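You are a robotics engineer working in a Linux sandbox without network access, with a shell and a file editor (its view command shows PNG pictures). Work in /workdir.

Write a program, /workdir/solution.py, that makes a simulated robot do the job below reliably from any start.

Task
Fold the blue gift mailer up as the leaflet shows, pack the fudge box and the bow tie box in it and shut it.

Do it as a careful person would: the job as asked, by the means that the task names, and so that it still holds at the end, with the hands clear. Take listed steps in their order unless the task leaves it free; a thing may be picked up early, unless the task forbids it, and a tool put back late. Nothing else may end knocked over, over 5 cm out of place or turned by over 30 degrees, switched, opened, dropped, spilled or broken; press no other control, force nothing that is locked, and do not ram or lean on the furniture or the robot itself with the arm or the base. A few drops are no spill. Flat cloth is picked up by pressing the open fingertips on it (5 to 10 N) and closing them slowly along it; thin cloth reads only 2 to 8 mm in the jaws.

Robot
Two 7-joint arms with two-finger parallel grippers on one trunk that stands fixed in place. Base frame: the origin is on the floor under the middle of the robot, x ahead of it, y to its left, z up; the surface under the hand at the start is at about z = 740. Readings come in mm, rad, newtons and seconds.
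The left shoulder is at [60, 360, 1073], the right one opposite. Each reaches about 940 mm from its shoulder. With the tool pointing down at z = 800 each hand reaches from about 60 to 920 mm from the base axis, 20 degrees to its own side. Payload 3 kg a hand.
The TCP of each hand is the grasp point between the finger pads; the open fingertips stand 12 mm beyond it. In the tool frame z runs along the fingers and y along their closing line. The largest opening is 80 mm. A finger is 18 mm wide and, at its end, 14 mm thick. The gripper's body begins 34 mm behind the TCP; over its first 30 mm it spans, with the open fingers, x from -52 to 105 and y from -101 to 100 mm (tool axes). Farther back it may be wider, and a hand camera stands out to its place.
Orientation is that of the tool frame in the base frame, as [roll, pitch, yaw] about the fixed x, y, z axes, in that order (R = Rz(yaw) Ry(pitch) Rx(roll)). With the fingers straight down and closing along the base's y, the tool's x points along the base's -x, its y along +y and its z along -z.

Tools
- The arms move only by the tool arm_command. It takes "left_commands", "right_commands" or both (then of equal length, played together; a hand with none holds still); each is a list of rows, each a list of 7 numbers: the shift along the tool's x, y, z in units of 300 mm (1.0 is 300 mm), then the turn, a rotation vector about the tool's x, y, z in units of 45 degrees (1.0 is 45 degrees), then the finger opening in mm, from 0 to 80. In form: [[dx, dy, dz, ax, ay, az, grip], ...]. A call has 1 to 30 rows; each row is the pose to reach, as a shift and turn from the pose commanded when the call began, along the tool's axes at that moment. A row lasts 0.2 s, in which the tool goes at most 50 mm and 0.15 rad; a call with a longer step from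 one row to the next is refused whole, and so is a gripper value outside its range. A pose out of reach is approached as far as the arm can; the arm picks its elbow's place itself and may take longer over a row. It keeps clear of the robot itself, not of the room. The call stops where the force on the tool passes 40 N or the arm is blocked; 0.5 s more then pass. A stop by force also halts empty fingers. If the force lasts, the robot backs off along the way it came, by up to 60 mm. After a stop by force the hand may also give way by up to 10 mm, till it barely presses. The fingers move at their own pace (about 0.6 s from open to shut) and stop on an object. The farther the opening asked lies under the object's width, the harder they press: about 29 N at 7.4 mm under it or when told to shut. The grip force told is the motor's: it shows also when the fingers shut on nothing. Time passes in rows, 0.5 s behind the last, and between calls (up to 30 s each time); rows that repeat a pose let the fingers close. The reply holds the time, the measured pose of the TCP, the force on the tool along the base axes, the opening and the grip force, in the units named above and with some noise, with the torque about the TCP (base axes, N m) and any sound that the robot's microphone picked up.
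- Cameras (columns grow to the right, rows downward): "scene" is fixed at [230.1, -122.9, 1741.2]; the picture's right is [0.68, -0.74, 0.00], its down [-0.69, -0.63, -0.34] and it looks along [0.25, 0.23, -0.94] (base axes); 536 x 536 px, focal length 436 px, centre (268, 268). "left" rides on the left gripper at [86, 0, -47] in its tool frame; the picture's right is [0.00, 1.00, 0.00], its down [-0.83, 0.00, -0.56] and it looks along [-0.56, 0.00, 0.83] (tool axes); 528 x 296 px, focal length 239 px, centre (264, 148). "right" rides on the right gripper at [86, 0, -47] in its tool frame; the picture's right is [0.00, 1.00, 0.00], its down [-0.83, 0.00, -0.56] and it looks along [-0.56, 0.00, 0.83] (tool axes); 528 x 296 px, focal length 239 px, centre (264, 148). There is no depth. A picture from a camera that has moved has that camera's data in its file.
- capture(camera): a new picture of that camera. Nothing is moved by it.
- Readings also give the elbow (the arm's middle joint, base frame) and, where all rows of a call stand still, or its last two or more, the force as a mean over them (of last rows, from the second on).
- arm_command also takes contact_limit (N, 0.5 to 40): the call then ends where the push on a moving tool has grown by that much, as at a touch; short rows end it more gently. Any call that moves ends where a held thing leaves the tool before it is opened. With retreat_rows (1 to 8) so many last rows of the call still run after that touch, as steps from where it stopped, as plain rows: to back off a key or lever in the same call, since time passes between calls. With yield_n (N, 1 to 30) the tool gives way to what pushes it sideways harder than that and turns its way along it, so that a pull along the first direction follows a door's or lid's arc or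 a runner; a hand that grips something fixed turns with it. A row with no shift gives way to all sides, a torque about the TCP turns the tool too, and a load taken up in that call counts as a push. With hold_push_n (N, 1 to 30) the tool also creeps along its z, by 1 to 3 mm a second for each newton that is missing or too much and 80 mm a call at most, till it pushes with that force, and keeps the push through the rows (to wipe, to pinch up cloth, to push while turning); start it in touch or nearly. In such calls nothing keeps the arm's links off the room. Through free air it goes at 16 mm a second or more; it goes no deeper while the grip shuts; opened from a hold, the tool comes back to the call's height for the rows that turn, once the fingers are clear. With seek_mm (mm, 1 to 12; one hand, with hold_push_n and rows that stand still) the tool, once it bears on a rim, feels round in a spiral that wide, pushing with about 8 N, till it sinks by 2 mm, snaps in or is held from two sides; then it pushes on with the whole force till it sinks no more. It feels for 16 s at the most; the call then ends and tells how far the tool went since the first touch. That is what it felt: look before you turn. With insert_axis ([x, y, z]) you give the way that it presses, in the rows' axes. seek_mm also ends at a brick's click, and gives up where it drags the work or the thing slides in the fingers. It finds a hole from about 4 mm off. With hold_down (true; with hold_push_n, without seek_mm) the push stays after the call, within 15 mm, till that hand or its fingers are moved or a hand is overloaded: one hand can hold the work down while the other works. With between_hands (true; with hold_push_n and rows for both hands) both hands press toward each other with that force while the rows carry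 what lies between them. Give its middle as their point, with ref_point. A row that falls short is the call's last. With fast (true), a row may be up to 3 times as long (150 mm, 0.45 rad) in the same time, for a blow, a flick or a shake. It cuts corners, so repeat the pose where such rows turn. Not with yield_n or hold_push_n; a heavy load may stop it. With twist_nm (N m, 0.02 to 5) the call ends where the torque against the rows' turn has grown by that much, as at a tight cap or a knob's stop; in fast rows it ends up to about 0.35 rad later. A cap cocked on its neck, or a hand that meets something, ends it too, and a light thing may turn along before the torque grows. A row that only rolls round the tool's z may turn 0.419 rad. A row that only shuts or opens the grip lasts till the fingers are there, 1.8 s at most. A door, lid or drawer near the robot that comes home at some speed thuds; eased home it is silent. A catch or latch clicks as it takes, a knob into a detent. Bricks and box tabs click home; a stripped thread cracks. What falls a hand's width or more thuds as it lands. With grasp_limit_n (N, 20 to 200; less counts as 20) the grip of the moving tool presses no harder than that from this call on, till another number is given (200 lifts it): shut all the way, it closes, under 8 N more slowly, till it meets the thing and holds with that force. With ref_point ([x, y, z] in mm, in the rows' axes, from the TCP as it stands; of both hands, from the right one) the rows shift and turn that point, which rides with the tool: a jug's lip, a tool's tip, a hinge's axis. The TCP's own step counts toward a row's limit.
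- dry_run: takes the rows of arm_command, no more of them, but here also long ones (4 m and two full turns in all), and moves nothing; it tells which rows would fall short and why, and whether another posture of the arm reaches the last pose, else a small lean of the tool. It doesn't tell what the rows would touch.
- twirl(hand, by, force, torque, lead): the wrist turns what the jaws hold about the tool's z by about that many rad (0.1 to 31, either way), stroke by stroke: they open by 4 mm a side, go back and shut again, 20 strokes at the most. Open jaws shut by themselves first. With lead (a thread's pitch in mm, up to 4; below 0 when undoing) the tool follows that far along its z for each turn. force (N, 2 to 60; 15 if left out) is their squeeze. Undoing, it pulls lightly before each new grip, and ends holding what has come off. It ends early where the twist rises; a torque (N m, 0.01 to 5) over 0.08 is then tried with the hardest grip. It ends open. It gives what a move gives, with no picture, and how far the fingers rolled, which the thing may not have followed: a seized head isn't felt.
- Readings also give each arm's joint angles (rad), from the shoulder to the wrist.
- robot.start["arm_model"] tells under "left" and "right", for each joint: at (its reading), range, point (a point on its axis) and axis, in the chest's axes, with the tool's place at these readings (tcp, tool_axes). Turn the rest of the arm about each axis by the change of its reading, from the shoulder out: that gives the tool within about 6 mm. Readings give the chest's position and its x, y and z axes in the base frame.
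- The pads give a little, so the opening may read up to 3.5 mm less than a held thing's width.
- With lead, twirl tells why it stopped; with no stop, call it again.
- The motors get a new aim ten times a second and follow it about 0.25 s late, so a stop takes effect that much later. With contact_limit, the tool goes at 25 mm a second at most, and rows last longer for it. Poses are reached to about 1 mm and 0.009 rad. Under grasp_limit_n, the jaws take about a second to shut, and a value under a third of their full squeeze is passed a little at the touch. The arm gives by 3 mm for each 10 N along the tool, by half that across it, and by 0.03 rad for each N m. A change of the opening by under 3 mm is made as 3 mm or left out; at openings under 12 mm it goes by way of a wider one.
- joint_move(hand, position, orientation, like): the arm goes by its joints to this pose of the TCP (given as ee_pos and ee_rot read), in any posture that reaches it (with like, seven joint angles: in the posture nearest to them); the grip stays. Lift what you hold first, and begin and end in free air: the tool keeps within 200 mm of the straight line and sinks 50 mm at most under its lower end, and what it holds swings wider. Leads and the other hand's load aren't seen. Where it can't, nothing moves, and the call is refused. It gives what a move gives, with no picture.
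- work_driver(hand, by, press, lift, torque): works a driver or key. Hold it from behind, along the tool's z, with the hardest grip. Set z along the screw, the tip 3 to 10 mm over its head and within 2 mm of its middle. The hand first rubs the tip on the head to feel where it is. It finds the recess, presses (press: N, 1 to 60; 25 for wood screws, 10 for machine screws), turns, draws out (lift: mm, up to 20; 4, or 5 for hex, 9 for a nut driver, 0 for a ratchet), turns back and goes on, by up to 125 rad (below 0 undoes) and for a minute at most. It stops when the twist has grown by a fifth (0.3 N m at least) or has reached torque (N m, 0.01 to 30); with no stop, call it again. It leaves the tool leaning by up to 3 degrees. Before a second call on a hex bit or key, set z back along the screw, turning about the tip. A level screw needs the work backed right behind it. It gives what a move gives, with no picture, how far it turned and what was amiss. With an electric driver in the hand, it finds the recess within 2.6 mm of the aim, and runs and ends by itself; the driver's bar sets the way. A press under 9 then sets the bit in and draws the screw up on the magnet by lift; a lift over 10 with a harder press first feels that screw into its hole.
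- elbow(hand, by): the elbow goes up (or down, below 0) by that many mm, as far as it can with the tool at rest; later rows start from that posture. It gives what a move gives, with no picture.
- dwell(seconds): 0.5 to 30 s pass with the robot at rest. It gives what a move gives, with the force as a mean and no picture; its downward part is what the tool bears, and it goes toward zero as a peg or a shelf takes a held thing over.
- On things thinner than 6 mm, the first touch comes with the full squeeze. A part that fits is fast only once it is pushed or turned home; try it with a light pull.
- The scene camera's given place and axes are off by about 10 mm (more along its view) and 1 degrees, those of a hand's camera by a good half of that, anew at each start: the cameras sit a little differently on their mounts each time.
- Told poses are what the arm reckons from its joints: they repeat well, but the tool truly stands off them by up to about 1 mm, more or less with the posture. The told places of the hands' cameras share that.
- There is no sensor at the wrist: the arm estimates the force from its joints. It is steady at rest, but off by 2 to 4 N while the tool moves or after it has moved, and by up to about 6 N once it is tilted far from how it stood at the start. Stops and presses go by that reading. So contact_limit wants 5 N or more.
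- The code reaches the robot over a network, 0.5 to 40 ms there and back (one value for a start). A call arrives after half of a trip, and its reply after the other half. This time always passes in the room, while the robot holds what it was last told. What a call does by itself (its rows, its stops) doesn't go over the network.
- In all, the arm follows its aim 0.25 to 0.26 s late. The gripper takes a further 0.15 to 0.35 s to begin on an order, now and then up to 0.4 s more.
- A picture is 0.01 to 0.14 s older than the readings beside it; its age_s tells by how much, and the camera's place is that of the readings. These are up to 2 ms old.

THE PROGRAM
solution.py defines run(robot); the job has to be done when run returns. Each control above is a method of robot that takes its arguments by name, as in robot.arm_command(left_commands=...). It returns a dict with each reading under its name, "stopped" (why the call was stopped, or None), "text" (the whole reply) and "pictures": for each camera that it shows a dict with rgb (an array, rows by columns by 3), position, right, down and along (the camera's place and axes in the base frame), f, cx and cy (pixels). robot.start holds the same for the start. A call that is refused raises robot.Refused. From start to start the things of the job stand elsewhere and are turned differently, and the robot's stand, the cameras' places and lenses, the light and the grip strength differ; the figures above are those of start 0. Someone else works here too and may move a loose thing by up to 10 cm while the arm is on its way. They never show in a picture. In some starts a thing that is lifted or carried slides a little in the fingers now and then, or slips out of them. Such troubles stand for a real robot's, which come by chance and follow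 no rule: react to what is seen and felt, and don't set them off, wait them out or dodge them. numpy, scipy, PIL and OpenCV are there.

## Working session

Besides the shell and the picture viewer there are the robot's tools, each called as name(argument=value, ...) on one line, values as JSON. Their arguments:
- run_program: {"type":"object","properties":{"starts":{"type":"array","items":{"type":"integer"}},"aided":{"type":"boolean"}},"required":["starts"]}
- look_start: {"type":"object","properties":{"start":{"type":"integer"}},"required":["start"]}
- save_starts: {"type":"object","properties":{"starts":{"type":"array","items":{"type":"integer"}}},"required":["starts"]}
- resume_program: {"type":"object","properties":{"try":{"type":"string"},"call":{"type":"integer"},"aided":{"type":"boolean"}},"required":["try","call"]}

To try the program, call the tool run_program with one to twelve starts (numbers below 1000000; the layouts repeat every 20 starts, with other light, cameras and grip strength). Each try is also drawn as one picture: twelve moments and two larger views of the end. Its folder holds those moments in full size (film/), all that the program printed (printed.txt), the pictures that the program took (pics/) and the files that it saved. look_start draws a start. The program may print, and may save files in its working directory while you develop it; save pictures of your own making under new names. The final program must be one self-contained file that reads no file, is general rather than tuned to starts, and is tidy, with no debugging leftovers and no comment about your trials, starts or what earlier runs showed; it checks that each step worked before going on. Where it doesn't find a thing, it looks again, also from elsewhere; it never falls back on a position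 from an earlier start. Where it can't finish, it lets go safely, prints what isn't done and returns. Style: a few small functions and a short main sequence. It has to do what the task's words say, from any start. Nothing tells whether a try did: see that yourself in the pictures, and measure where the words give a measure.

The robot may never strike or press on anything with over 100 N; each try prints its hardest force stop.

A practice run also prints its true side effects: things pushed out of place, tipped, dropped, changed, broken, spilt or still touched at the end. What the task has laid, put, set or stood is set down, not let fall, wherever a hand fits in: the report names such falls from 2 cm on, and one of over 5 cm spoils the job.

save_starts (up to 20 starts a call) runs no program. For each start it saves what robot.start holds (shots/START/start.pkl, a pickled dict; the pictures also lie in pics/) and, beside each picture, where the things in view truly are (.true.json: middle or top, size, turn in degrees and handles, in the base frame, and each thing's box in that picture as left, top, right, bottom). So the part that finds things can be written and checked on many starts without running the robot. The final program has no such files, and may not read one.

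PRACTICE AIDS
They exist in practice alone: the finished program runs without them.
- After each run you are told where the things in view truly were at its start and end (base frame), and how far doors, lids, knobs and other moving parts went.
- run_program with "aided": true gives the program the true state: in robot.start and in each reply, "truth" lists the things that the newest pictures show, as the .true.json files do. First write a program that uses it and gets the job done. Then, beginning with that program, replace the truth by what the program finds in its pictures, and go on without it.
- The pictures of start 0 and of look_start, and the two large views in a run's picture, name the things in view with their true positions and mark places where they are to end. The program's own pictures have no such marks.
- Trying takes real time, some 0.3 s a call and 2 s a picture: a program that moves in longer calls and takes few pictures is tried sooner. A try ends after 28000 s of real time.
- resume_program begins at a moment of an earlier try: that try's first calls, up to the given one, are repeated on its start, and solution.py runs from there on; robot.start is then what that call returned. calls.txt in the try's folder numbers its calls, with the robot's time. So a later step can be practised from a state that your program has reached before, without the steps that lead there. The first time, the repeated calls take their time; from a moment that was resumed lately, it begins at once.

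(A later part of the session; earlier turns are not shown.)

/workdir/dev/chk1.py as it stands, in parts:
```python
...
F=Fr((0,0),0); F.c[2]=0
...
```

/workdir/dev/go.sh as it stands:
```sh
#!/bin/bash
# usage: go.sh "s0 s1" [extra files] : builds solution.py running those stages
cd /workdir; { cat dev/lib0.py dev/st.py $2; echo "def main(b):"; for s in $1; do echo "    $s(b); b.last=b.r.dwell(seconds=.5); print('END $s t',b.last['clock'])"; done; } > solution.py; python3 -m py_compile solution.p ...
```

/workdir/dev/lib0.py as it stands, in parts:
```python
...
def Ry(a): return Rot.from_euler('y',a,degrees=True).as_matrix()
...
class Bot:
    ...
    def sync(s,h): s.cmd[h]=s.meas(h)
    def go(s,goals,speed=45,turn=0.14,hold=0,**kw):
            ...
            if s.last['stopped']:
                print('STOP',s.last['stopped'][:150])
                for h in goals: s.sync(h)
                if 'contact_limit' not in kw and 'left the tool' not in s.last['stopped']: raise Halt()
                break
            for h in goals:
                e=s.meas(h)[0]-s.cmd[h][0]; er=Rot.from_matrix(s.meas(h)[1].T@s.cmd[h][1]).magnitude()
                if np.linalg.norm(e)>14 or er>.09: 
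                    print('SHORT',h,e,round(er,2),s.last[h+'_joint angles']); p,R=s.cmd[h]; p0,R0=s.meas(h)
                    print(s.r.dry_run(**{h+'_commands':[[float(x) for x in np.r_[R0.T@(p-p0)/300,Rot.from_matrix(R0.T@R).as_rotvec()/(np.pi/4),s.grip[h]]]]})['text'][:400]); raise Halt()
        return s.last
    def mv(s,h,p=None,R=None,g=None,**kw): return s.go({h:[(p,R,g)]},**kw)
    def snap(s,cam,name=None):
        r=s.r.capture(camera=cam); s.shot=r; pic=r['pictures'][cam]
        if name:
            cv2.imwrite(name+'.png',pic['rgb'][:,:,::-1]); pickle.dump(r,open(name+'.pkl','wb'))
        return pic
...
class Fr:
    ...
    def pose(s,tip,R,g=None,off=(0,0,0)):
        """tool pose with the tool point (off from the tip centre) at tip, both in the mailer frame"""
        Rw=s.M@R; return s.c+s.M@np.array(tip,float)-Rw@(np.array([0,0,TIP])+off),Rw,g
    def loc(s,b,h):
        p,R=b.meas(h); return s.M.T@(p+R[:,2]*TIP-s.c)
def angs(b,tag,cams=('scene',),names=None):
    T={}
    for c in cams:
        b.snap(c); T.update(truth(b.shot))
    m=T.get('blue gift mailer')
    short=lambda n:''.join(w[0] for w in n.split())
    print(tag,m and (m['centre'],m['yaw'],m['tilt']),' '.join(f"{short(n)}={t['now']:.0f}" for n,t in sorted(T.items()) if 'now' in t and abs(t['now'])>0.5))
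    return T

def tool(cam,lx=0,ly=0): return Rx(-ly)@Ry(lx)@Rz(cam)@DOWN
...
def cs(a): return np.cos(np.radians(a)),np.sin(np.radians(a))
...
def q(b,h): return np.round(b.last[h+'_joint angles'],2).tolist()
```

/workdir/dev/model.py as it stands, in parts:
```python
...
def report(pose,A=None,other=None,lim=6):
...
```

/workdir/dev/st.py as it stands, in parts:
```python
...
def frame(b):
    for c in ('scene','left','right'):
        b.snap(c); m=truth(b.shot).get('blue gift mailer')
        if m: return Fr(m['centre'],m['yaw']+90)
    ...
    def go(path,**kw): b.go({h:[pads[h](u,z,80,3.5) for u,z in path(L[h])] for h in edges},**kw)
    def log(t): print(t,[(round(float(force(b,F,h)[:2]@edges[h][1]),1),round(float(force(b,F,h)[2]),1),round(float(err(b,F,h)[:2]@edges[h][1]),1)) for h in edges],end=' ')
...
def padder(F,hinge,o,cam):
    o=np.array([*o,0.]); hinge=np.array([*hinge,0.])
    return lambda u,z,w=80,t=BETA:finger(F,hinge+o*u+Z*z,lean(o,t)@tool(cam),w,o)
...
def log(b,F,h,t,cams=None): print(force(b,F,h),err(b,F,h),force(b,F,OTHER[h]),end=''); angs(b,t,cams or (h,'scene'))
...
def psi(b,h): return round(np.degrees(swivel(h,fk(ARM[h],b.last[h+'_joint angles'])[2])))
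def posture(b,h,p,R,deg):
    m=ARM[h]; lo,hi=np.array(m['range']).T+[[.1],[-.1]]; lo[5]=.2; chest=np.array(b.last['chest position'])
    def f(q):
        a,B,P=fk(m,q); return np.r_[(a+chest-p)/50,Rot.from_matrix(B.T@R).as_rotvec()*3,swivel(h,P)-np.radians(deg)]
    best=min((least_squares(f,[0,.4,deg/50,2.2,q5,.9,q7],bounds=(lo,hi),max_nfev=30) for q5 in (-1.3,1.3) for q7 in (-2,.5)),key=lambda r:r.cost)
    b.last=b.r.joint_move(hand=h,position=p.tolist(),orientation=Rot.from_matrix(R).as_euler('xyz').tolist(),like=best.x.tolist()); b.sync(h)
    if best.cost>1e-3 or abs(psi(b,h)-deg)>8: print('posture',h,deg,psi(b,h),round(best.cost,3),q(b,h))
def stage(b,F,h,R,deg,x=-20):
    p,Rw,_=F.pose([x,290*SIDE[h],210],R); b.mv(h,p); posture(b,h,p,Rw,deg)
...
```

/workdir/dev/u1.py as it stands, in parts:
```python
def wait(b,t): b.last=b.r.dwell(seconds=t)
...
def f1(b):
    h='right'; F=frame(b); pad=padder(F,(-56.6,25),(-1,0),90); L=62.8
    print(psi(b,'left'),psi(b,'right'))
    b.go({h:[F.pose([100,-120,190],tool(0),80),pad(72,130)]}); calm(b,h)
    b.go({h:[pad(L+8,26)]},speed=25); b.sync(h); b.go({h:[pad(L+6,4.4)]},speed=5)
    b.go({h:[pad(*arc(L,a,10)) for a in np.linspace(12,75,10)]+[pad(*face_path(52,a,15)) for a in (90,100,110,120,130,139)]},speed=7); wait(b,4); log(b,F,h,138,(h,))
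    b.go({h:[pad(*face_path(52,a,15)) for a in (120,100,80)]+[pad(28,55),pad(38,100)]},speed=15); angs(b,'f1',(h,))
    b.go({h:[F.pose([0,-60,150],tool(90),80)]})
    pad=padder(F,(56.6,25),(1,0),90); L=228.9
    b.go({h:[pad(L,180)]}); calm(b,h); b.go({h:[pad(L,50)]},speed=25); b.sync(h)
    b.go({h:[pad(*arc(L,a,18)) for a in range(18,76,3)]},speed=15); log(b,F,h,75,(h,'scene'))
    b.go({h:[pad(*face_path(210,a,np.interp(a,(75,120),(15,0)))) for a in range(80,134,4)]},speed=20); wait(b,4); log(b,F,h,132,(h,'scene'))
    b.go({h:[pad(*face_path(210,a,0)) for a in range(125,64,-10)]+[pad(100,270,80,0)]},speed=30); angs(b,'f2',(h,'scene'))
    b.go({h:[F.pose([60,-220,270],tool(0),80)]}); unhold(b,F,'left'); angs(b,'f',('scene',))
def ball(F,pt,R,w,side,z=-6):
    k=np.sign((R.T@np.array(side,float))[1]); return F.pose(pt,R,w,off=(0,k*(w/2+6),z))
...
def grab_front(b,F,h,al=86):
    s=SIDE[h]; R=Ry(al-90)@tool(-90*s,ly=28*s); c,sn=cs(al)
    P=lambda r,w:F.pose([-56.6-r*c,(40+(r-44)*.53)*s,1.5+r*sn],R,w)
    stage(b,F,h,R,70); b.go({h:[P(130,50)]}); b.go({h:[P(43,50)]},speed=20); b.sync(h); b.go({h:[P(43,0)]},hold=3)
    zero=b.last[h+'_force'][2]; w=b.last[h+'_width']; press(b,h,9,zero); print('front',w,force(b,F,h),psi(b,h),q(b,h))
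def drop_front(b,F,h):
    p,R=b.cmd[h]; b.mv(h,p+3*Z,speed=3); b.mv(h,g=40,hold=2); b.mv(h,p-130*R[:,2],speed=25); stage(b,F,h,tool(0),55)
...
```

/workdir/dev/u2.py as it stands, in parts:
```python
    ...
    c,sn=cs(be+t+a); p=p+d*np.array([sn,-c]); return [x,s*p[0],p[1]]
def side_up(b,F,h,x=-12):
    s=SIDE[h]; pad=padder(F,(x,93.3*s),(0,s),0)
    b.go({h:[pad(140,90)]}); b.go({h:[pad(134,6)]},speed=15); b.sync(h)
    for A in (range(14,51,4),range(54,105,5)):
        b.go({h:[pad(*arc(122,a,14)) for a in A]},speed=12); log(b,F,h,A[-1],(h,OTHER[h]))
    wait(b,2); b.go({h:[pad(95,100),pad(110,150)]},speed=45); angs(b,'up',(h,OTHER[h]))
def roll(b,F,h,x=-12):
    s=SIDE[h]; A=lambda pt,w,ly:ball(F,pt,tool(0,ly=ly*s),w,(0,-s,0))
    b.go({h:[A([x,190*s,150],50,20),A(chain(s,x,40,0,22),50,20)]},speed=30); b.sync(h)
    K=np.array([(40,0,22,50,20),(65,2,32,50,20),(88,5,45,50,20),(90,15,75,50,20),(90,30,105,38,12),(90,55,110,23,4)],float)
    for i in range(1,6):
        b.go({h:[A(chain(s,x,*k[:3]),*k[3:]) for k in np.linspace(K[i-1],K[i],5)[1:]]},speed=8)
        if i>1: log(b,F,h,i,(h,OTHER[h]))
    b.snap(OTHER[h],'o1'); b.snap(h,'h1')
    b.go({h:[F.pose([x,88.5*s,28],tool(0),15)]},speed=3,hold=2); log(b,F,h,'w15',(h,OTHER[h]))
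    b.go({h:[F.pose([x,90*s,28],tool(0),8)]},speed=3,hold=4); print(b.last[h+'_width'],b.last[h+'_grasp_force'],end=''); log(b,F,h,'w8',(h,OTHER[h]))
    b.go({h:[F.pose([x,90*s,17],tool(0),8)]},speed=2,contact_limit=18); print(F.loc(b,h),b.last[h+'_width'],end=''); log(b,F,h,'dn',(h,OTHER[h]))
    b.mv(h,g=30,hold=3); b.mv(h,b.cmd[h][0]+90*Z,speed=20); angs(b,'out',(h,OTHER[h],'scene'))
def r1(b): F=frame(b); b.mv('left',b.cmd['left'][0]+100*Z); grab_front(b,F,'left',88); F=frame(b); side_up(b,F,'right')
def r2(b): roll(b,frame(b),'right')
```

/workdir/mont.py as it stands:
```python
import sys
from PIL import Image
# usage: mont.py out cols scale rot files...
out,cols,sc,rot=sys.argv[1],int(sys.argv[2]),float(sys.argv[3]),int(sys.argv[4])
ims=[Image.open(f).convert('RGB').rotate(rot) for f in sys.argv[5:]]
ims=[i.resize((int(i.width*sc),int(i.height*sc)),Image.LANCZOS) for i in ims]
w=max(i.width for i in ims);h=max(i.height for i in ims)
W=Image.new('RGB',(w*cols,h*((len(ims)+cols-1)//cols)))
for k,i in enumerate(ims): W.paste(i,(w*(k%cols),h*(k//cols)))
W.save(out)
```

resume_program(try="049_start12", call=162, aided=true)

```text
start 12: the program ran to its end; ended at 303 s after 46 calls; force stops 0; side effects: post box front is still touched; post box right front ear is still touched; picture: runs/050_start12/film.png
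truly, at the start (base frame, mm): blue gift mailer middle [453.0, 1.0, 741.0], turned -92.0 degrees; fudge box middle [481.0, -343.0, 749.0], turned 102.0 degrees; blue gift mailer inside top [457.0, 1.0, 743.0], turned -92.0 degrees; bow tie box middle [493.0, 328.0, 749.0], turned 135.0 degrees; blue gift mailer left inner wall middle [459.0, 195.0, 741.0], turned to 0.0 degrees (shut 90.0, open 0.0); blue gift mailer left back ear middle [543.0, 114.0, 741.0], turned to 0.0 degrees (shut 90.0, open 0.0); blue gift mailer left wall top middle [458.0, 161.0, 741.0], turned to 0.0 degrees (shut 90.0, open 0.0); blue gift mailer left outer wall middle [457.0, 126.0, 741.0], turned to -0.0 degrees (shut 90.0, open 0.0); blue gift mailer right inner wall middle [448.0, -193.0, 741.0], turned to 0.0 degrees (shut 90.0, open 0.0); blue gift mailer left lid wing middle [631.0, 101.0, 741.0], turned to 0.0 degrees (shut 90.0, open 0.0); blue gift mailer right lid wing middle [625.0, -109.0, 741.0], turned to 0.0 degrees (shut 90.0, open 0.0); blue gift mailer right back ear middle [537.0, -116.0, 741.0], turned to 0.0 degrees (shut 90.0, open 0.0); blue gift mailer right wall top middle [449.0, -159.0, 741.0], turned to 0.0 degrees (shut 90.0, open 0.0); blue gift mailer right outer wall middle [450.0, -124.0, 741.0], turned to -0.0 degrees (shut 90.0, open 0.0); blue gift mailer left front ear middle [370.0, 118.0, 741.0], turned to -0.0 degrees (shut 90.0, open 0.0); blue gift mailer back wall middle [541.0, -1.0, 741.0], turned to -0.0 degrees (shut 90.0, open 0.0)
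truly, at the end (base frame, mm): blue gift mailer middle [461.0, 1.0, 742.0], turned -92.0 degrees; fudge box middle [481.0, -343.0, 749.0], turned 102.0 degrees; blue gift mailer inside top [465.0, 1.0, 743.0], turned -92.0 degrees; bow tie box middle [493.0, 328.0, 749.0], turned 135.0 degrees; blue gift mailer right front ear middle [427.0, -94.0, 771.0], turned to 74.7 degrees (shut 90.0, open 0.0); blue gift mailer front wall middle [406.0, 3.0, 773.0], turned to 92.5 degrees (shut 90.0, open 0.0); blue gift mailer right back ear middle [511.0, -95.0, 780.0], turned to 78.8 degrees (shut 90.0, open 0.0); blue gift mailer left front ear middle [432.0, 102.0, 771.0], turned to 66.5 degrees (shut 90.0, open 0.0); blue gift mailer right outer wall middle [458.0, -124.0, 741.0], turned to -0.0 degrees (shut 90.0, open 0.0); blue gift mailer right wall top middle [457.0, -159.0, 742.0], turned to 6.9 degrees (shut 90.0, open 0.0); blue gift mailer left outer wall middle [465.0, 126.0, 742.0], turned to 0.1 degrees (shut 90.0, open 0.0); blue gift mailer left back ear middle [516.0, 93.0, 780.0], turned to 81.0 degrees (shut 90.0, open 0.0); blue gift mailer back wall middle [535.0, -1.0, 768.0], turned to 56.9 degrees (shut 90.0, open 0.0); blue gift mailer right inner wall middle [456.0, -191.0, 754.0], turned to 15.4 degrees (shut 90.0, open 0.0); blue gift mailer right lid wing middle [567.0, -102.0, 848.0], turned to 38.3 degrees (shut 90.0, open 0.0); blue gift mailer left wall top middle [466.0, 161.0, 742.0], turned to -0.5 degrees (shut 90.0, open 0.0)
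truly, parts that move: blue gift mailer left inner wall turns from 90 (shut) to 0 (open) degrees: 0 at the start, 0 to 35.8 on the way, 14 at the end; blue gift mailer left back ear turns from 90 (shut) to 0 (open) degrees: 0 at the start, 0 to 141.2 on the way, 81 at the end; blue gift mailer left wall top turns from 90 (shut) to 0 (open) degrees: 0 at the start, -0.5 to 10.8 on the way, -0.5 at the end; blue gift mailer left outer wall turns from 90 (shut) to 0 (open) degrees: -0 at the start, -0.1 to 0.8 on the way, 0.1 at the end; blue gift mailer right inner wall turns from 90 (shut) to 0 (open) degrees: 0 at the start, 0 to 40.2 on the way, 15.4 at the end; blue gift mailer left lid wing turns from 90 (shut) to 0 (open) degrees: 0 at the start, 0 to 0.2 on the way, 0.2 at the end; blue gift mailer right lid wing turns from 90 (shut) to 0 (open) degrees: 0 at the start, 0 to 68.1 on the way, 38.3 at the end; blue gift mailer right back ear turns from 90 (shut) to 0 (open) degrees: 0 at the start, 0 to 137.9 on the way, 78.8 at the end
p [(10.1, 3.3, 3.0), (6.3, 4.6, 2.4)] 48 [(8.6, 8.2, 2.9), (7.6, 5.8, 2.4)]  ([464.0, -2.0, 742.0], -93.0, 0) fw=78 lbe=81 lfe=66 liw=36 lwt=11 rbe=79 rfe=66 riw=36 rlw=38 rwt=11
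sq ([463.0, -2.0, 742.0], -93.0, 0) fw=78 lbe=81 lfe=66 liw=14 rbe=79 rfe=66 riw=14 rlw=38
END sq t 268.4
front 2.9 [ 0.1  2.  13.3] 45 [2.49, -0.94, -2.18, 2.44, -1.57, 0.23, -0.02]
[ 0.1  0.6 -1.9] [ 0.7 -0.1  0.2] [-1.6  5.5 14.1]50 ([464.0, 1.0, 741.0], -93.0, 0) bw=57 fw=87 lbe=81 lfe=66 rbe=79 rfe=67 riw=40 rlw=38 row=14 rwt=26
[ 0.7  0.6 -1.5] [0.3 0.1 0.2] [-0.   3.9 13.2]104 ([464.0, 0.0, 742.0], -93.0, 0) bw=57 fw=88 lbe=81 lfe=66 liw=14 rbe=79 rfe=67 rlw=38 rwt=7 tf=1
up ([464.0, 0.0, 742.0], -93.0, 0) bw=57 fw=88 lbe=81 lfe=66 liw=14 rbe=79 rfe=67 riw=15 rlw=38 rwt=7
END r1 t 293.9
[0.7 1.4 0.2] [ 0.2 -0.  -0.2] [ 1.1  1.4 13.6]2 ([464.0, 0.0, 742.0], -93.0, 0) bw=57 fw=87 lbe=81 lfe=66 rbe=79 rfe=67 riw=15 rlw=38 rwt=7
[ 0.9  1.5 -1.1] [1.  0.5 0.4] [ 1.4  1.  13.3]3 ([464.0, 0.0, 742.0], -93.0, 0) bw=57 fw=87 lbe=81 lfe=66 rbe=79 rfe=67 riw=15 rlw=38 rwt=7
SHORT right [ 6.5 -0.  14.8] 0.02 [2.41, -0.915, -2.011, 2.391, -1.314, 0.635, 1.452]
every row is in reach
halted
```

```bash
cd /workdir; tail -4 runs/050_start12/calls.txt | cut -c1-150; python3 mont.py pics/a.png 2 1 0 $(ls runs/050_start12/film/* | tail -1) $(ls runs/050_start12/pics/*left.png | tail -1) 2>&1 | tail -1
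```

```text
205 301.1 s capture
206 301.1 s capture
207 302.8 s arm_command
208 302.8 s dry_run
```

View /workdir/pics/a.png

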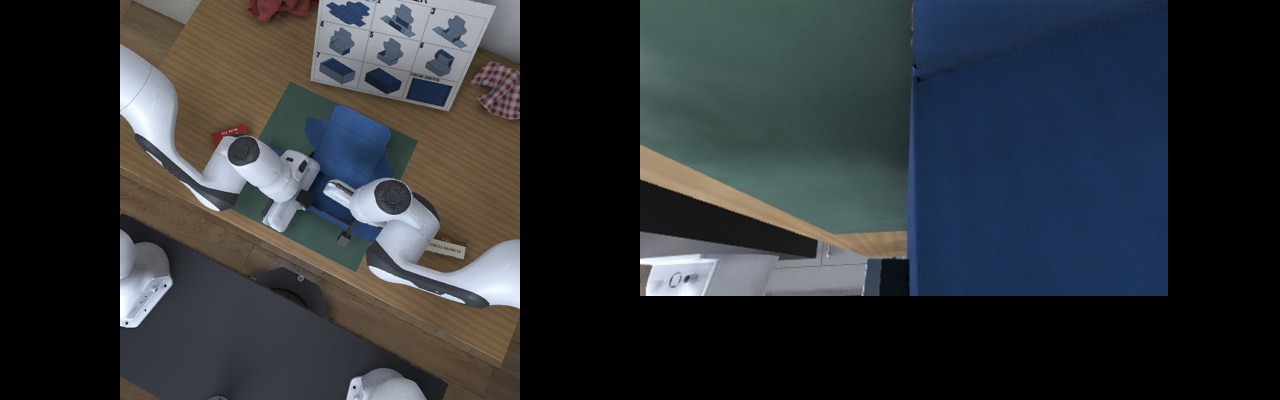

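```bash
cd /workdir; grep dwell runs/050_start12/calls.txt | tail -3; python3 - <<'E'
s=open('/workdir/dev/st.py').read()
s=s.replace("lo[5]=.2;","lo[5]=.2; lo[0],hi[0]=-1.4,1.4;")
open('/workdir/dev/st.py','w').write(s)
s=open('/workdir/dev/u2.py').read()
a=s.index("def side_up"); e=s.index("def roll")
s=s[:a]+'''def ramp(L,a,d,beta):
    c,s=cs(a); cb,sb=cs(beta)
    if a>90-beta: return (L-d)*c+1.5*s,1.5+(L-d)*s-1.5*c,80,beta
    return L*c+1.5*s-d*sb,max(1.5+L*s-1.5*c-d*cb,14*sb),80,beta
def side_up(b,F,h,x=-12):
    s=SIDE[h]; pad=padder(F,(x,93.3*s),(0,s),0)
    b.go({h:[pad(145,90,80,28)]}); b.go({h:[pad(136,7,80,28)]},speed=15); b.sync(h)
    for A in (range(7,26,3),range(28,45,4),range(48,71,4),range(75,103,5)):
        b.go({h:[pad(*ramp(124,a,np.interp(a,(7,30),(9,16)),np.interp(a,(45,90),(28,15)))) for a in A]},speed=10); log(b,F,h,A[-1],(h,'scene'))
    wait(b,2); b.go({h:[pad(95,100),pad(110,150)]},speed=45); angs(b,'up',(h,'scene'))
def tilt_front(b,F,h,by):
    p,R=b.cmd[h]; o=F.c+F.M@[-56.6,0,1.5]; Q=F.M@Ry(by)@F.M.T; b.mv(h,o+Q@(p-o),Q@R,turn=.03)
'''+s[e:]
s=s.replace("grab_front(b,F,'left',88)","grab_front(b,F,'left',77)").replace("def r2(b): roll(b,frame(b),'right')","def r2(b): F=frame(b); tilt_front(b,F,'left',10); roll(b,F,'right')").replace("(h,OTHER[h]))","(h,'scene'))")
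open('/workdir/dev/u2.py','w').write(s)
E
dev/go.sh "r1 r2" "dev/u1.py dev/u2.py"
```

```text
174 268.4 s dwell
193 291.2 s dwell
197 293.9 s dwell
```

resume_program(try="050_start12", call=174, aided=true)

```text
start 12: the program ran to its end; ended at 305 s after 39 calls; force stops 1, the hardest at 54 N; side effects: post box front is still touched; post box right inner is still touched; picture: runs/051_start12/film.png
truly, at the start (base frame, mm): blue gift mailer middle [453.0, 1.0, 741.0], turned -92.0 degrees; fudge box middle [481.0, -343.0, 749.0], turned 102.0 degrees; blue gift mailer inside top [457.0, 1.0, 743.0], turned -92.0 degrees; bow tie box middle [493.0, 328.0, 749.0], turned 135.0 degrees; blue gift mailer left inner wall middle [459.0, 195.0, 741.0], turned to 0.0 degrees (shut 90.0, open 0.0); blue gift mailer left back ear middle [543.0, 114.0, 741.0], turned to 0.0 degrees (shut 90.0, open 0.0); blue gift mailer left wall top middle [458.0, 161.0, 741.0], turned to 0.0 degrees (shut 90.0, open 0.0); blue gift mailer left outer wall middle [457.0, 126.0, 741.0], turned to -0.0 degrees (shut 90.0, open 0.0); blue gift mailer right inner wall middle [448.0, -193.0, 741.0], turned to 0.0 degrees (shut 90.0, open 0.0); blue gift mailer left lid wing middle [631.0, 101.0, 741.0], turned to 0.0 degrees (shut 90.0, open 0.0); blue gift mailer right lid wing middle [625.0, -109.0, 741.0], turned to 0.0 degrees (shut 90.0, open 0.0); blue gift mailer right back ear middle [537.0, -116.0, 741.0], turned to 0.0 degrees (shut 90.0, open 0.0); blue gift mailer right wall top middle [449.0, -159.0, 741.0], turned to 0.0 degrees (shut 90.0, open 0.0); blue gift mailer right outer wall middle [450.0, -124.0, 741.0], turned to -0.0 degrees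 (shut 90.0, open 0.0); blue gift mailer left front ear middle [370.0, 118.0, 741.0], turned to -0.0 degrees (shut 90.0, open 0.0); blue gift mailer back wall middle [541.0, -1.0, 741.0], turned to -0.0 degrees (shut 90.0, open 0.0)
truly, at the end (base frame, mm): blue gift mailer middle [463.0, -1.0, 742.0], turned -93.0 degrees; fudge box middle [481.0, -343.0, 749.0], turned 102.0 degrees; blue gift mailer inside top [467.0, -1.0, 743.0], turned -93.0 degrees; bow tie box middle [493.0, 328.0, 749.0], turned 135.0 degrees; blue gift mailer right inner wall middle [458.0, -87.0, 813.0], turned to 41.6 degrees (shut 90.0, open 0.0); blue gift mailer right wall top middle [456.0, -118.0, 802.0], turned to 56.9 degrees (shut 90.0, open 0.0); blue gift mailer front wall middle [404.0, 2.0, 773.0], turned to 86.6 degrees (shut 90.0, open 0.0); blue gift mailer right front ear middle [424.0, -91.0, 773.0], turned to 86.3 degrees (shut 90.0, open 0.0); blue gift mailer right outer wall middle [456.0, -107.0, 770.0], turned to 65.7 degrees (shut 90.0, open 0.0); blue gift mailer left front ear middle [433.0, 101.0, 773.0], turned to 66.4 degrees (shut 90.0, open 0.0); blue gift mailer left outer wall middle [470.0, 124.0, 742.0], turned to 0.1 degrees (shut 90.0, open 0.0); blue gift mailer right lid wing middle [566.0, -108.0, 848.0], turned to 38.3 degrees (shut 90.0, open 0.0); blue gift mailer left back ear middle [520.0, 89.0, 780.0], turned to 81.1 degrees (shut 90.0, open 0.0); blue gift mailer back wall middle [536.0, -5.0, 768.0], turned to 56.8 degrees (shut 90.0, open 0.0); blue gift mailer left wall top middle [472.0, 158.0, 742.0], turned to -0.5 degrees (shut 90.0, open 0.0); blue gift mailer lid middle [584.0, -8.0, 840.0], turned to -0.1 degrees (shut 90.0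, open 0.0)
truly, parts that move: blue gift mailer left inner wall turns from 90 (shut) to 0 (open) degrees: 0 at the start, 0 to 35.8 on the way, 14 at the end; blue gift mailer left back ear turns from 90 (shut) to 0 (open) degrees: 0 at the start, 0 to 81.2 on the way, 81.1 at the end; blue gift mailer left wall top turns from 90 (shut) to 0 (open) degrees: 0 at the start, -0.5 to 10.8 on the way, -0.5 at the end; blue gift mailer left outer wall turns from 90 (shut) to 0 (open) degrees: -0 at the start, -0 to 0.1 on the way, 0.1 at the end; blue gift mailer right inner wall turns from 90 (shut) to 0 (open) degrees: 0 at the start, 0 to 75 on the way, 41.6 at the end; blue gift mailer left lid wing turns from 90 (shut) to 0 (open) degrees: 0 at the start, 0 to 0.2 on the way, 0.2 at the end; blue gift mailer right lid wing turns from 90 (shut) to 0 (open) degrees: 0 at the start, 0 to 38.3 on the way, 38.3 at the end; blue gift mailer right back ear turns from 90 (shut) to 0 (open) degrees: 0 at the start, 0 to 87.8 on the way, 83.3 at the end
front 2.9 [-0.8  0.6  7.9] 59 [2.34, -1.14, -2.05, 2.48, -2.09, 0.48, 0.26]
[ 0.3  0.4 -1.2] [ 0.8 -0.4 -0.9] [-2.1  1.1  7.9]25 ([462.0, -1.0, 742.0], -93.0, 0) bw=57 fw=77 lbe=81 lfe=66 rbe=79 rfe=66 riw=25 rlw=38 row=9 rwt=7
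[ 1.3  0.6 -1.6] [ 0.9 -0.2 -0.2] [-2.2  1.   7.9]44 ([462.0, -1.0, 742.0], -93.0, 0) bw=57 fw=77 lbe=81 lfe=66 liw=14 rbe=79 rfe=66 riw=28 rlw=38 row=26 rwt=9
[ 0.4 -0.6 -1.6] [ 1.  -0.1  0.1] [-1.1 -0.6  8.8]68 ([463.0, -1.0, 741.0], -93.0, 0) bw=57 fw=77 lbe=81 lfe=66 rbe=79 rfe=77 riw=27 rlw=38 row=53 rwt=9
[ 0.3  1.3 -0.1] [ 1.2 -0.4 -0.2] [-1.4 -1.   8.8]100 ([463.0, -1.0, 742.0], -93.0, 0) bw=57 fw=77 lbe=81 lfe=66 rbe=88 rfe=89 riw=24 rlw=38 row=87 rwt=7
up ([463.0, -2.0, 742.0], -93.0, 0) bw=57 fw=77 lbe=81 lfe=66 rbe=79 rfe=82 riw=16 rlw=38 row=45 rwt=1
END r1 t 295.7
[ 0.1  1.3 -0.9] [-0.1  0.5 -0.6] [0.4 0.8 6. ]2 ([462.0, -2.0, 742.0], -93.0, 0) bw=57 fw=87 lbe=81 lfe=66 rbe=79 rfe=86 riw=75 rlw=38 row=63 rwt=11
[-2.2 -8.1 34.9] [ 0.3 -1.3 11.3] [1.1 0.8 5.2]3 ([462.0, -2.0, 741.0], -93.0, 0) bw=57 fw=87 lbe=81 lfe=66 rbe=83 rfe=87 riw=23 rlw=38 row=68 rwt=71
STOP stopped in row 2 (right hand): the force on the tool passed its limit at 54 N (the readings are from after the stop); the commanded pose is now the me
halted
```

```bash
cd /workdir; grep dwell runs/051_start12/calls.txt | tail -1; python3 - <<'E'
s=open('/workdir/dev/u2.py').read()
a=s.index("def roll"); e=s.index("    b.snap(OTHER[h],'o1')")
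s=s[:a]+'''def straddle(F,s,x,ay,az,by,bz):
    w=np.sqrt((by-ay)**2+(az-bz)**2-36)-6; ly=np.degrees(np.arctan2(az-bz,by-ay)-np.arctan2(6,w+6))
    return ball(F,[x,s*ay,az],tool(0,ly=ly*s),min(w,80),(0,-s,0))
def roll(b,F,h,x=-12):
    s=SIDE[h]; S=lambda k:straddle(F,s,x,*k)
    K=np.array([(190,85,240,56),(140,112,196,62),(88,118,138,48),(62,104,108,40),(54,87,96,42),(54,62,95.5,36),(62,42,95.5,28),(72,33,95.5,26)],float)
    b.go({h:[S(K[0]+(0,65,0,65)),S(K[0])]},speed=30); b.sync(h)
    for i in range(1,len(K)):
        b.go({h:[S(k) for k in np.linspace(K[i-1],K[i],4)[1:]]},speed=8 if i>2 else 15,turn=.08)
        if i>1: log(b,F,h,i,(h,'scene'))
'''+s[e:]
open('/workdir/dev/u2.py','w').write(s)
s=open('/workdir/dev/lib0.py').read()
s=s.replace("if 'now' in t and abs(t['now'])>0.5))","if 'now' in t and abs(t['now'])>0.5 and short(n) not in MUTE))").replace("def angs(","MUTE=set()\ndef angs(")
open('/workdir/dev/lib0.py','w').write(s)
E
echo "MUTE={'lbe','lfe','liw','rlw'}" > dev/mute.py; dev/go.sh "r2" "dev/u1.py dev/u2.py dev/mute.py"
```

```text
202 295.7 s dwell
```

resume_program(try="051_start12", call=202, aided=true)

```text
start 12: the program ran to its end; ended at 310 s after 18 calls; force stops 0; side effects: post box front is still touched; post box right side is still touched; post box right inner is still touched; picture: runs/052_start12/film.png
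truly, at the start (base frame, mm): blue gift mailer middle [453.0, 1.0, 741.0], turned -92.0 degrees; fudge box middle [481.0, -343.0, 749.0], turned 102.0 degrees; blue gift mailer inside top [457.0, 1.0, 743.0], turned -92.0 degrees; bow tie box middle [493.0, 328.0, 749.0], turned 135.0 degrees; blue gift mailer left inner wall middle [459.0, 195.0, 741.0], turned to 0.0 degrees (shut 90.0, open 0.0); blue gift mailer left back ear middle [543.0, 114.0, 741.0], turned to 0.0 degrees (shut 90.0, open 0.0); blue gift mailer left wall top middle [458.0, 161.0, 741.0], turned to 0.0 degrees (shut 90.0, open 0.0); blue gift mailer left outer wall middle [457.0, 126.0, 741.0], turned to -0.0 degrees (shut 90.0, open 0.0); blue gift mailer right inner wall middle [448.0, -193.0, 741.0], turned to 0.0 degrees (shut 90.0, open 0.0); blue gift mailer left lid wing middle [631.0, 101.0, 741.0], turned to 0.0 degrees (shut 90.0, open 0.0); blue gift mailer right lid wing middle [625.0, -109.0, 741.0], turned to 0.0 degrees (shut 90.0, open 0.0); blue gift mailer right back ear middle [537.0, -116.0, 741.0], turned to 0.0 degrees (shut 90.0, open 0.0); blue gift mailer right wall top middle [449.0, -159.0, 741.0], turned to 0.0 degrees (shut 90.0, open 0.0); blue gift mailer right outer wall middle [450.0, -124.0, 741.0], turned to -0.0 degrees (shut 90.0, open 0.0); blue gift mailer left front ear middle [370.0, 118.0, 741.0], turned to -0.0 degrees (shut 90.0, open 0.0); blue gift mailer back wall middle [541.0, -1.0, 741.0], turned to -0.0 degrees (shut 90.0, open 0.0)
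truly, at the end (base frame, mm): blue gift mailer middle [463.0, -1.0, 741.0], turned -93.0 degrees; fudge box middle [481.0, -343.0, 749.0], turned 102.0 degrees; blue gift mailer inside top [467.0, -1.0, 743.0], turned -93.0 degrees; bow tie box middle [493.0, 328.0, 749.0], turned 135.0 degrees; blue gift mailer right wall top middle [458.0, -94.0, 808.0], turned to 23.1 degrees (shut 90.0, open 0.0); blue gift mailer right inner wall middle [460.0, -68.0, 792.0], turned to 104.3 degrees (shut 90.0, open 0.0); blue gift mailer right outer wall middle [458.0, -95.0, 773.0], turned to 88.9 degrees (shut 90.0, open 0.0); blue gift mailer right front ear middle [425.0, -89.0, 773.0], turned to 89.4 degrees (shut 90.0, open 0.0); blue gift mailer front wall middle [405.0, 2.0, 773.0], turned to 86.8 degrees (shut 90.0, open 0.0); blue gift mailer left front ear middle [433.0, 101.0, 773.0], turned to 66.4 degrees (shut 90.0, open 0.0); blue gift mailer left outer wall middle [469.0, 124.0, 742.0], turned to 0.3 degrees (shut 90.0, open 0.0); blue gift mailer back wall middle [536.0, -4.0, 768.0], turned to 58.2 degrees (shut 90.0, open 0.0); blue gift mailer left back ear middle [519.0, 90.0, 780.0], turned to 81.0 degrees (shut 90.0, open 0.0); blue gift mailer right lid wing middle [565.0, -106.0, 850.0], turned to 38.3 degrees (shut 90.0, open 0.0); blue gift mailer left wall top middle [471.0, 159.0, 742.0], turned to -0.5 degrees (shut 90.0, open 0.0); blue gift mailer lid middle [582.0, -7.0, 842.0], turned to -0.1 degrees (shut 90.0, open 0.0)
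truly, parts that move: blue gift mailer left inner wall turns from 90 (shut) to 0 (open) degrees: 0 at the start, 0 to 14 on the way, 14 at the end; blue gift mailer left back ear turns from 90 (shut) to 0 (open) degrees: 0 at the start, 0 to 81.1 on the way, 81 at the end; blue gift mailer left wall top turns from 90 (shut) to 0 (open) degrees: 0 at the start, -0.5 to 0 on the way, -0.5 at the end; blue gift mailer left outer wall turns from 90 (shut) to 0 (open) degrees: -0 at the start, -0 to 0.3 on the way, 0.3 at the end; blue gift mailer right inner wall turns from 90 (shut) to 0 (open) degrees: 0 at the start, 0 to 104.3 on the way, 104.3 at the end; blue gift mailer left lid wing turns from 90 (shut) to 0 (open) degrees: 0 at the start, 0 to 0.2 on the way, 0.2 at the end; blue gift mailer right lid wing turns from 90 (shut) to 0 (open) degrees: 0 at the start, 0 to 38.3 on the way, 38.3 at the end; blue gift mailer right back ear turns from 90 (shut) to 0 (open) degrees: 0 at the start, 0 to 92.8 on the way, 92.8 at the end
[-0.2  1.3 -2.7] [-0.  -0.   0.1] [-0.3  1.4  0.5]2 ([463.0, -1.0, 742.0], -93.0, 0) bw=57 fw=86 rbe=88 rfe=89 riw=19 row=87 rwt=4
[0.3 0.8 1. ] [ 0.1 -0.2  0.6] [ 0.8  1.7 -3.3]3 ([463.0, 0.0, 742.0], -93.0, 0) bw=57 fw=86 rbe=91 rfe=90 riw=35 row=90 rwt=15
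[1.2 0.3 1. ] [ 1.  -0.7  0.5] [-0.3  1.2 -3.4]4 ([463.0, 0.0, 742.0], -93.0, 0) bw=57 fw=86 rfe=90 riw=43 row=90 rwt=34
[-0.4  2.1  4.3] [ 0.1 -0.2  3.1] [-0.5 -0.3 -2.4]5 ([463.0, -1.0, 742.0], -93.0, 0) bw=58 fw=87 rfe=90 riw=85 row=90 rwt=30
SHORT right [ 0.5  2.8 14.9] 0.03 [2.377, -0.965, -2.033, 2.412, -1.395, 0.574, 1.47]
every row is in reach
halted
```

```bash
cd /workdir; cat > dev/chk3.py <<'E'
import sys; sys.path.insert(0,'dev')
for f in ('lib0','st','u1','u2'): exec(open(f'dev/{f}.py').read())
from model import *
F=Fr((0,0),0); F.c[2]=0
al=87; c,sn=cs(al); Lp=F.pose([-56.6-43*c,39.5,1.5+43*sn],Ry(al-90)@tool(-90,ly=28),3)
A=dict(fw=87,bw=58,rfe=90,rbe=90,row=90,rlw=38)
for k in [(54,87,96,42),(54,62,95.5,36),(62,42,95.5,28),(72,33,95.5,26)]:
    P=straddle(F,-1,-12,*k); print(k,round(P[2]),report(P,A,Lp,lim=10))
E
python3 dev/chk3.py; python3 mont.py pics/a.png 1 1.6 0 $(ls runs/052_start12/film/* | tail -1) | tail -1; python3 -c "
import cv2; a=cv2.imread('/workdir/pics/a.png'); cv2.imwrite('/workdir/pics/a.png',cv2.resize(a[160:480,340:740],None,fx=2,fy=2))"
```

```text
(54, 87, 96, 42) 55 ['f-/rfe 3', 'f-/row 1', 'f+/riw 4', 'body/riw -21', 'block/riw 3']
(54, 62, 95.5, 36) 43 ['f-/rfe 3', 'f-/row 1', 'body/riw -31', 'block/riw -9']
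(62, 42, 95.5, 28) 30 ['f-/rfe 3', 'f-/row 1', 'body/row 10', 'f-/rwt 9', 'body/rwt 3', 'body/riw -31', 'block/riw -14', 'strut/riw 3']
(72, 33, 95.5, 26) 18 ['f+/rfe 9', 'f-/rfe 4', 'body/rfe 9', 'f-/row 1', 'body/row 6', 'f-/rwt 2', 'body/rwt -1', 'f-/riw 3', 'body/riw -31', 'block/riw -14', 'strut/riw -5', 'wrist/riw 5', 'body/H.block 9']
```

View /workdir/pics/a.png

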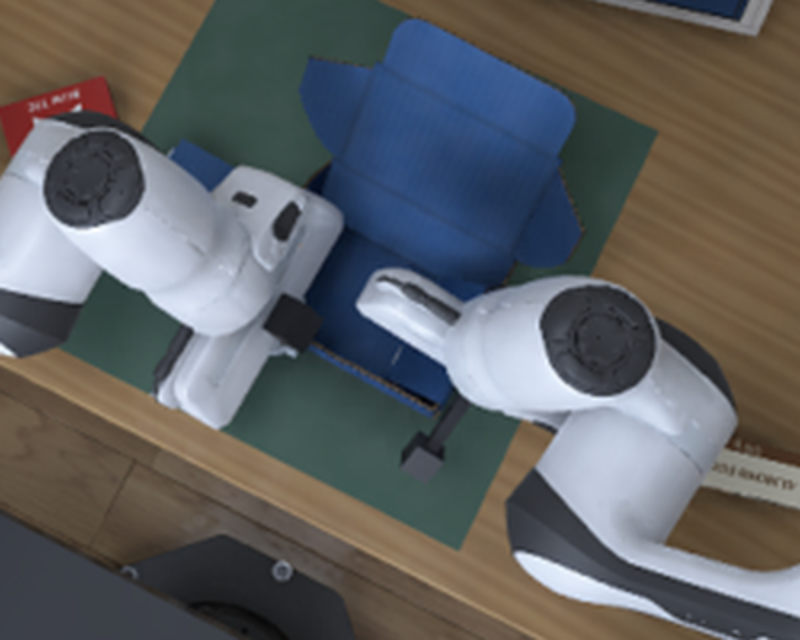

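```bash
cd /workdir; cat > dev/u3.py <<'E'
RF=207
def flap_pose(F,h,al,r=RF,w=0):
    s=SIDE[h]; c,sn=cs(al); return F.pose([56.6+r*c,(35+(r-RF)*.47)*s,1.5+r*sn],Ry(90-al)@tool(-90*s,ly=25*s),w)
def grab_flap(b,F,h,al):
    P=lambda r,w:flap_pose(F,h,al,r,w)
    stage(b,F,h,tool(-90*SIDE[h],ly=25*SIDE[h]),65,60); b.go({h:[F.pose([100,170*SIDE[h],290],tool(-90*SIDE[h],ly=25*SIDE[h]),60),P(260,60)]}); b.go({h:[P(RF,60)]},speed=20); b.sync(h); b.go({h:[P(RF,0)]},hold=3)
    print('flap',b.last[h+'_width'],psi(b,h),q(b,h)); b.zero=np.array(b.last[h+'_force'])
def swing(b,F,h,a0,a1,dr=2.5):
    b.go({h:[flap_pose(F,h,a,RF-dr) for a in np.linspace(a0,a1,int(abs(a1-a0)/3)+2)]},speed=12); print('swing',F.M.T@(b.last[h+'_force']-b.zero),end=' '); angs(b,a1)
def r1(b):
    F=frame(b); b.mv('left',b.cmd['left'][0]+100*Z); grab_flap(b,F,'left',57); swing(b,F,'left',57,66); F=frame(b); b.F=F; side_up(b,F,'right')
def roll(b,F,h,x=-12,top=90):
    s=SIDE[h]; S=lambda k:straddle(F,s,x,*k)
    K=np.array([(190,85,240,56),(140,112,196,62),(88,118,138,48),(62,104,108,40),(54,87,96,42),(54,62,95.5,36),(62,42,95.5,28),(72,33,95.5,26)],float)
    b.go({h:[S(K[0]+(0,65,0,65)),S(K[0])]},speed=30); b.sync(h)
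    for i in range(1,len(K)):
        b.go({h:[S(k) for k in np.linspace(K[i-1],K[i],4)[1:]]},speed=8 if i>2 else 15,turn=.08)
        if i==4: swing(b,b.F,OTHER[h],66,top)
        if i>3: log(b,F,h,i,(h,'scene'))
    b.go({h:[F.pose([x,88.5*s,28],tool(0),15)]},speed=3,hold=2); log(b,F,h,'w15',(h,'scene'))
    b.go({h:[F.pose([x,90*s,28],tool(0),8)]},speed=3,hold=4); print(b.last[h+'_width'],b.last[h+'_grasp_force'],end=''); log(b,F,h,'w8',(h,'scene'))
    b.go({h:[F.pose([x,90*s,17],tool(0),8)]},speed=2,contact_limit=18); print(F.loc(b,h),b.last[h+'_width'],end=''); log(b,F,h,'dn',(h,'scene'))
    b.mv(h,g=30,hold=3); b.mv(h,b.cmd[h][0]+90*Z,speed=20); angs(b,'out',(h,OTHER[h],'scene'))
def r2(b): b.F=getattr(b,'F',None) or frame(b); b.zero=getattr(b,'zero',np.zeros(3)); roll(b,frame(b),'right')
E
python3 - <<'E'
s=open('/workdir/dev/lib0.py').read()
s=s.replace("print('SHORT',h,e,round(er,2),","print('SHORT',h,e,round(er,2),s.last[h+'_force'],")
open('/workdir/dev/lib0.py','w').write(s)
s=open('/workdir/dev/u2.py').read()
s=s.replace("for A in (range(7,26,3),range(28,45,4),range(48,71,4),range(75,103,5)):","for A in ([*range(7,26,3),*range(28,45,4)],[*range(48,71,4),*range(75,103,5)]):")
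open('/workdir/dev/u2.py','w').write(s)
E
dev/go.sh "r1 r2" "dev/u1.py dev/u2.py dev/u3.py dev/mute.py"
```

```text
(no output)
```

resume_program(try="050_start12", call=174, aided=true)

```text
start 12: the program ran to its end; ended at 291 s after 13 calls; force stops 1, the hardest at 40 N; side effects: post box flap is still touched; picture: runs/053_start12/film.png
truly, at the start (base frame, mm): blue gift mailer middle [453.0, 1.0, 741.0], turned -92.0 degrees; fudge box middle [481.0, -343.0, 749.0], turned 102.0 degrees; blue gift mailer inside top [457.0, 1.0, 743.0], turned -92.0 degrees; bow tie box middle [493.0, 328.0, 749.0], turned 135.0 degrees; blue gift mailer left inner wall middle [459.0, 195.0, 741.0], turned to 0.0 degrees (shut 90.0, open 0.0); blue gift mailer left back ear middle [543.0, 114.0, 741.0], turned to 0.0 degrees (shut 90.0, open 0.0); blue gift mailer left wall top middle [458.0, 161.0, 741.0], turned to 0.0 degrees (shut 90.0, open 0.0); blue gift mailer left outer wall middle [457.0, 126.0, 741.0], turned to -0.0 degrees (shut 90.0, open 0.0); blue gift mailer right inner wall middle [448.0, -193.0, 741.0], turned to 0.0 degrees (shut 90.0, open 0.0); blue gift mailer left lid wing middle [631.0, 101.0, 741.0], turned to 0.0 degrees (shut 90.0, open 0.0); blue gift mailer right lid wing middle [625.0, -109.0, 741.0], turned to 0.0 degrees (shut 90.0, open 0.0); blue gift mailer right back ear middle [537.0, -116.0, 741.0], turned to 0.0 degrees (shut 90.0, open 0.0); blue gift mailer right wall top middle [449.0, -159.0, 741.0], turned to 0.0 degrees (shut 90.0, open 0.0); blue gift mailer right outer wall middle [450.0, -124.0, 741.0], turned to -0.0 degrees (shut 90.0, open 0.0); blue gift mailer left front ear middle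 [370.0, 118.0, 741.0], turned to -0.0 degrees (shut 90.0, open 0.0); blue gift mailer back wall middle [541.0, -1.0, 741.0], turned to -0.0 degrees (shut 90.0, open 0.0)
truly, at the end (base frame, mm): blue gift mailer middle [457.0, -5.0, 742.0], turned -93.0 degrees; blue gift mailer inside top [461.0, -6.0, 743.0], turned -93.0 degrees; bow tie box middle [493.0, 328.0, 749.0], turned 135.0 degrees; blue gift mailer right inner wall middle [447.0, -198.0, 749.0], turned to 14.1 degrees (shut 90.0, open 0.0); blue gift mailer tuck flap middle [599.0, -13.0, 923.0], turned to 1.2 degrees (shut 90.0, open 0.0); blue gift mailer right wall top middle [449.0, -165.0, 742.0], turned to 0.0 degrees (shut 90.0, open 0.0); blue gift mailer right outer wall middle [451.0, -130.0, 742.0], turned to 0.1 degrees (shut 90.0, open 0.0); blue gift mailer right front ear middle [412.0, -103.0, 776.0], turned to 66.1 degrees (shut 90.0, open 0.0); blue gift mailer lid middle [564.0, -11.0, 848.0], turned to 0.3 degrees (shut 90.0, open 0.0); blue gift mailer right back ear middle [500.0, -102.0, 779.0], turned to 78.9 degrees (shut 90.0, open 0.0); blue gift mailer left lid wing middle [570.0, 94.0, 848.0], turned to 0.2 degrees (shut 90.0, open 0.0); blue gift mailer right lid wing middle [546.0, -110.0, 854.0], turned to 38.3 degrees (shut 90.0, open 0.0); blue gift mailer back wall middle [527.0, -9.0, 770.0], turned to 64.3 degrees (shut 90.0, open 0.0); blue gift mailer left back ear middle [509.0, 86.0, 779.0], turned to 81.1 degrees (shut 90.0, open 0.0); blue gift mailer front wall middle [394.0, -2.0, 772.0], turned to 78.0 degrees (shut 90.0, open 0.0); blue gift mailer left front ear middle [422.0, 97.0, 776.0], turned to 66.4 degrees (shut 90.0, open 0.0)
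truly, parts that move: blue gift mailer left inner wall turns from 90 (shut) to 0 (open) degrees: 0 at the start, 0 to 14 on the way, 14 at the end; blue gift mailer left back ear turns from 90 (shut) to 0 (open) degrees: 0 at the start, 0 to 81.1 on the way, 81.1 at the end; blue gift mailer left wall top turns from 90 (shut) to 0 (open) degrees: 0 at the start, -0.5 to 0 on the way, -0.5 at the end; blue gift mailer left outer wall turns from 90 (shut) to 0 (open) degrees: -0 at the start, -0 to -0 on the way, 0 at the end; blue gift mailer right inner wall turns from 90 (shut) to 0 (open) degrees: 0 at the start, 0 to 14.1 on the way, 14.1 at the end; blue gift mailer left lid wing turns from 90 (shut) to 0 (open) degrees: 0 at the start, 0 to 0.2 on the way, 0.2 at the end; blue gift mailer right lid wing turns from 90 (shut) to 0 (open) degrees: 0 at the start, 0 to 38.3 on the way, 38.3 at the end; blue gift mailer right back ear turns from 90 (shut) to 0 (open) degrees: 0 at the start, 0 to 78.9 on the way, 78.9 at the end
posture left 65 76 0.116 [-1.51, 1.31, 1.63, 2.35, -1.0, 1.13, -0.89]
flap 2.9 74 [-0.42, 1.37, 1.38, 1.33, -0.62, 1.5, -0.7]
swing [ 2.  -0.4 -2.3] 66 ([456.0, -6.0, 742.0], -93.0, 0) bw=64 fw=78 rbe=79 rfe=66 riw=14 tf=2
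STOP stopped in row 3 (right hand): the force on the tool passed its limit at 40 N (the readings are from after the stop); the commanded pose is now the me
halted
```

```bash
cd /workdir; python3 - <<'E'
s=open('/workdir/dev/u2.py').read()
s=s.replace("14*sb),80,beta","14*sb+2),80,beta").replace("pad(136,7,80,28)","pad(138,9,80,28)")
open('/workdir/dev/u2.py','w').write(s)
s=open('/workdir/dev/u3.py').read()
a=s.index("def swing"); e=s.index("def roll")
s=s[:a]+'''def swing(b,F,h,a0,a1):
    p,R=b.cmd[h]; o=F.c+F.M@[56.6,0,1.5]; Qs=[F.M@Ry(-a)@F.M.T for a in np.linspace(0,a1-a0,int(abs(a1-a0)/3)+2)[1:]]
    b.go({h:[(o+Q@(p-o),Q@R,None) for Q in Qs]},speed=12); print('swing',F.M.T@(b.last[h+'_force']-b.zero),end=' '); angs(b,a1)
def bear(b,h,want=8):
    for _ in range(8):
        miss=want-(b.last[h+'_force'][2]-b.zero[2])
        if miss<1.5: break
        b.mv(h,b.cmd[h][0]-Z*min(.35*miss,2.5),speed=2,hold=1)
    print('bear',b.last[h+'_force']-b.zero,_)
def r1(b):
    F=frame(b); h='left'; drop_front(b,F,h); F=frame(b); grab_flap(b,F,h,57); swing(b,F,h,57,71); bear(b,h); b.F=frame(b)
'''+s[e:]
s=s.replace("swing(b,b.F,OTHER[h],66,top)","swing(b,b.F,OTHER[h],70,top); bear(b,OTHER[h])").replace("stage(b,F,h,tool(-90*SIDE[h],ly=25*SIDE[h]),65,60)","stage(b,F,h,tool(-90*SIDE[h],ly=25*SIDE[h]),55,100)")
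open('/workdir/dev/u3.py','w').write(s)
E
dev/go.sh "r1 r2" "dev/u1.py dev/u2.py dev/u3.py dev/mute.py"
```

```text
(no output)
```

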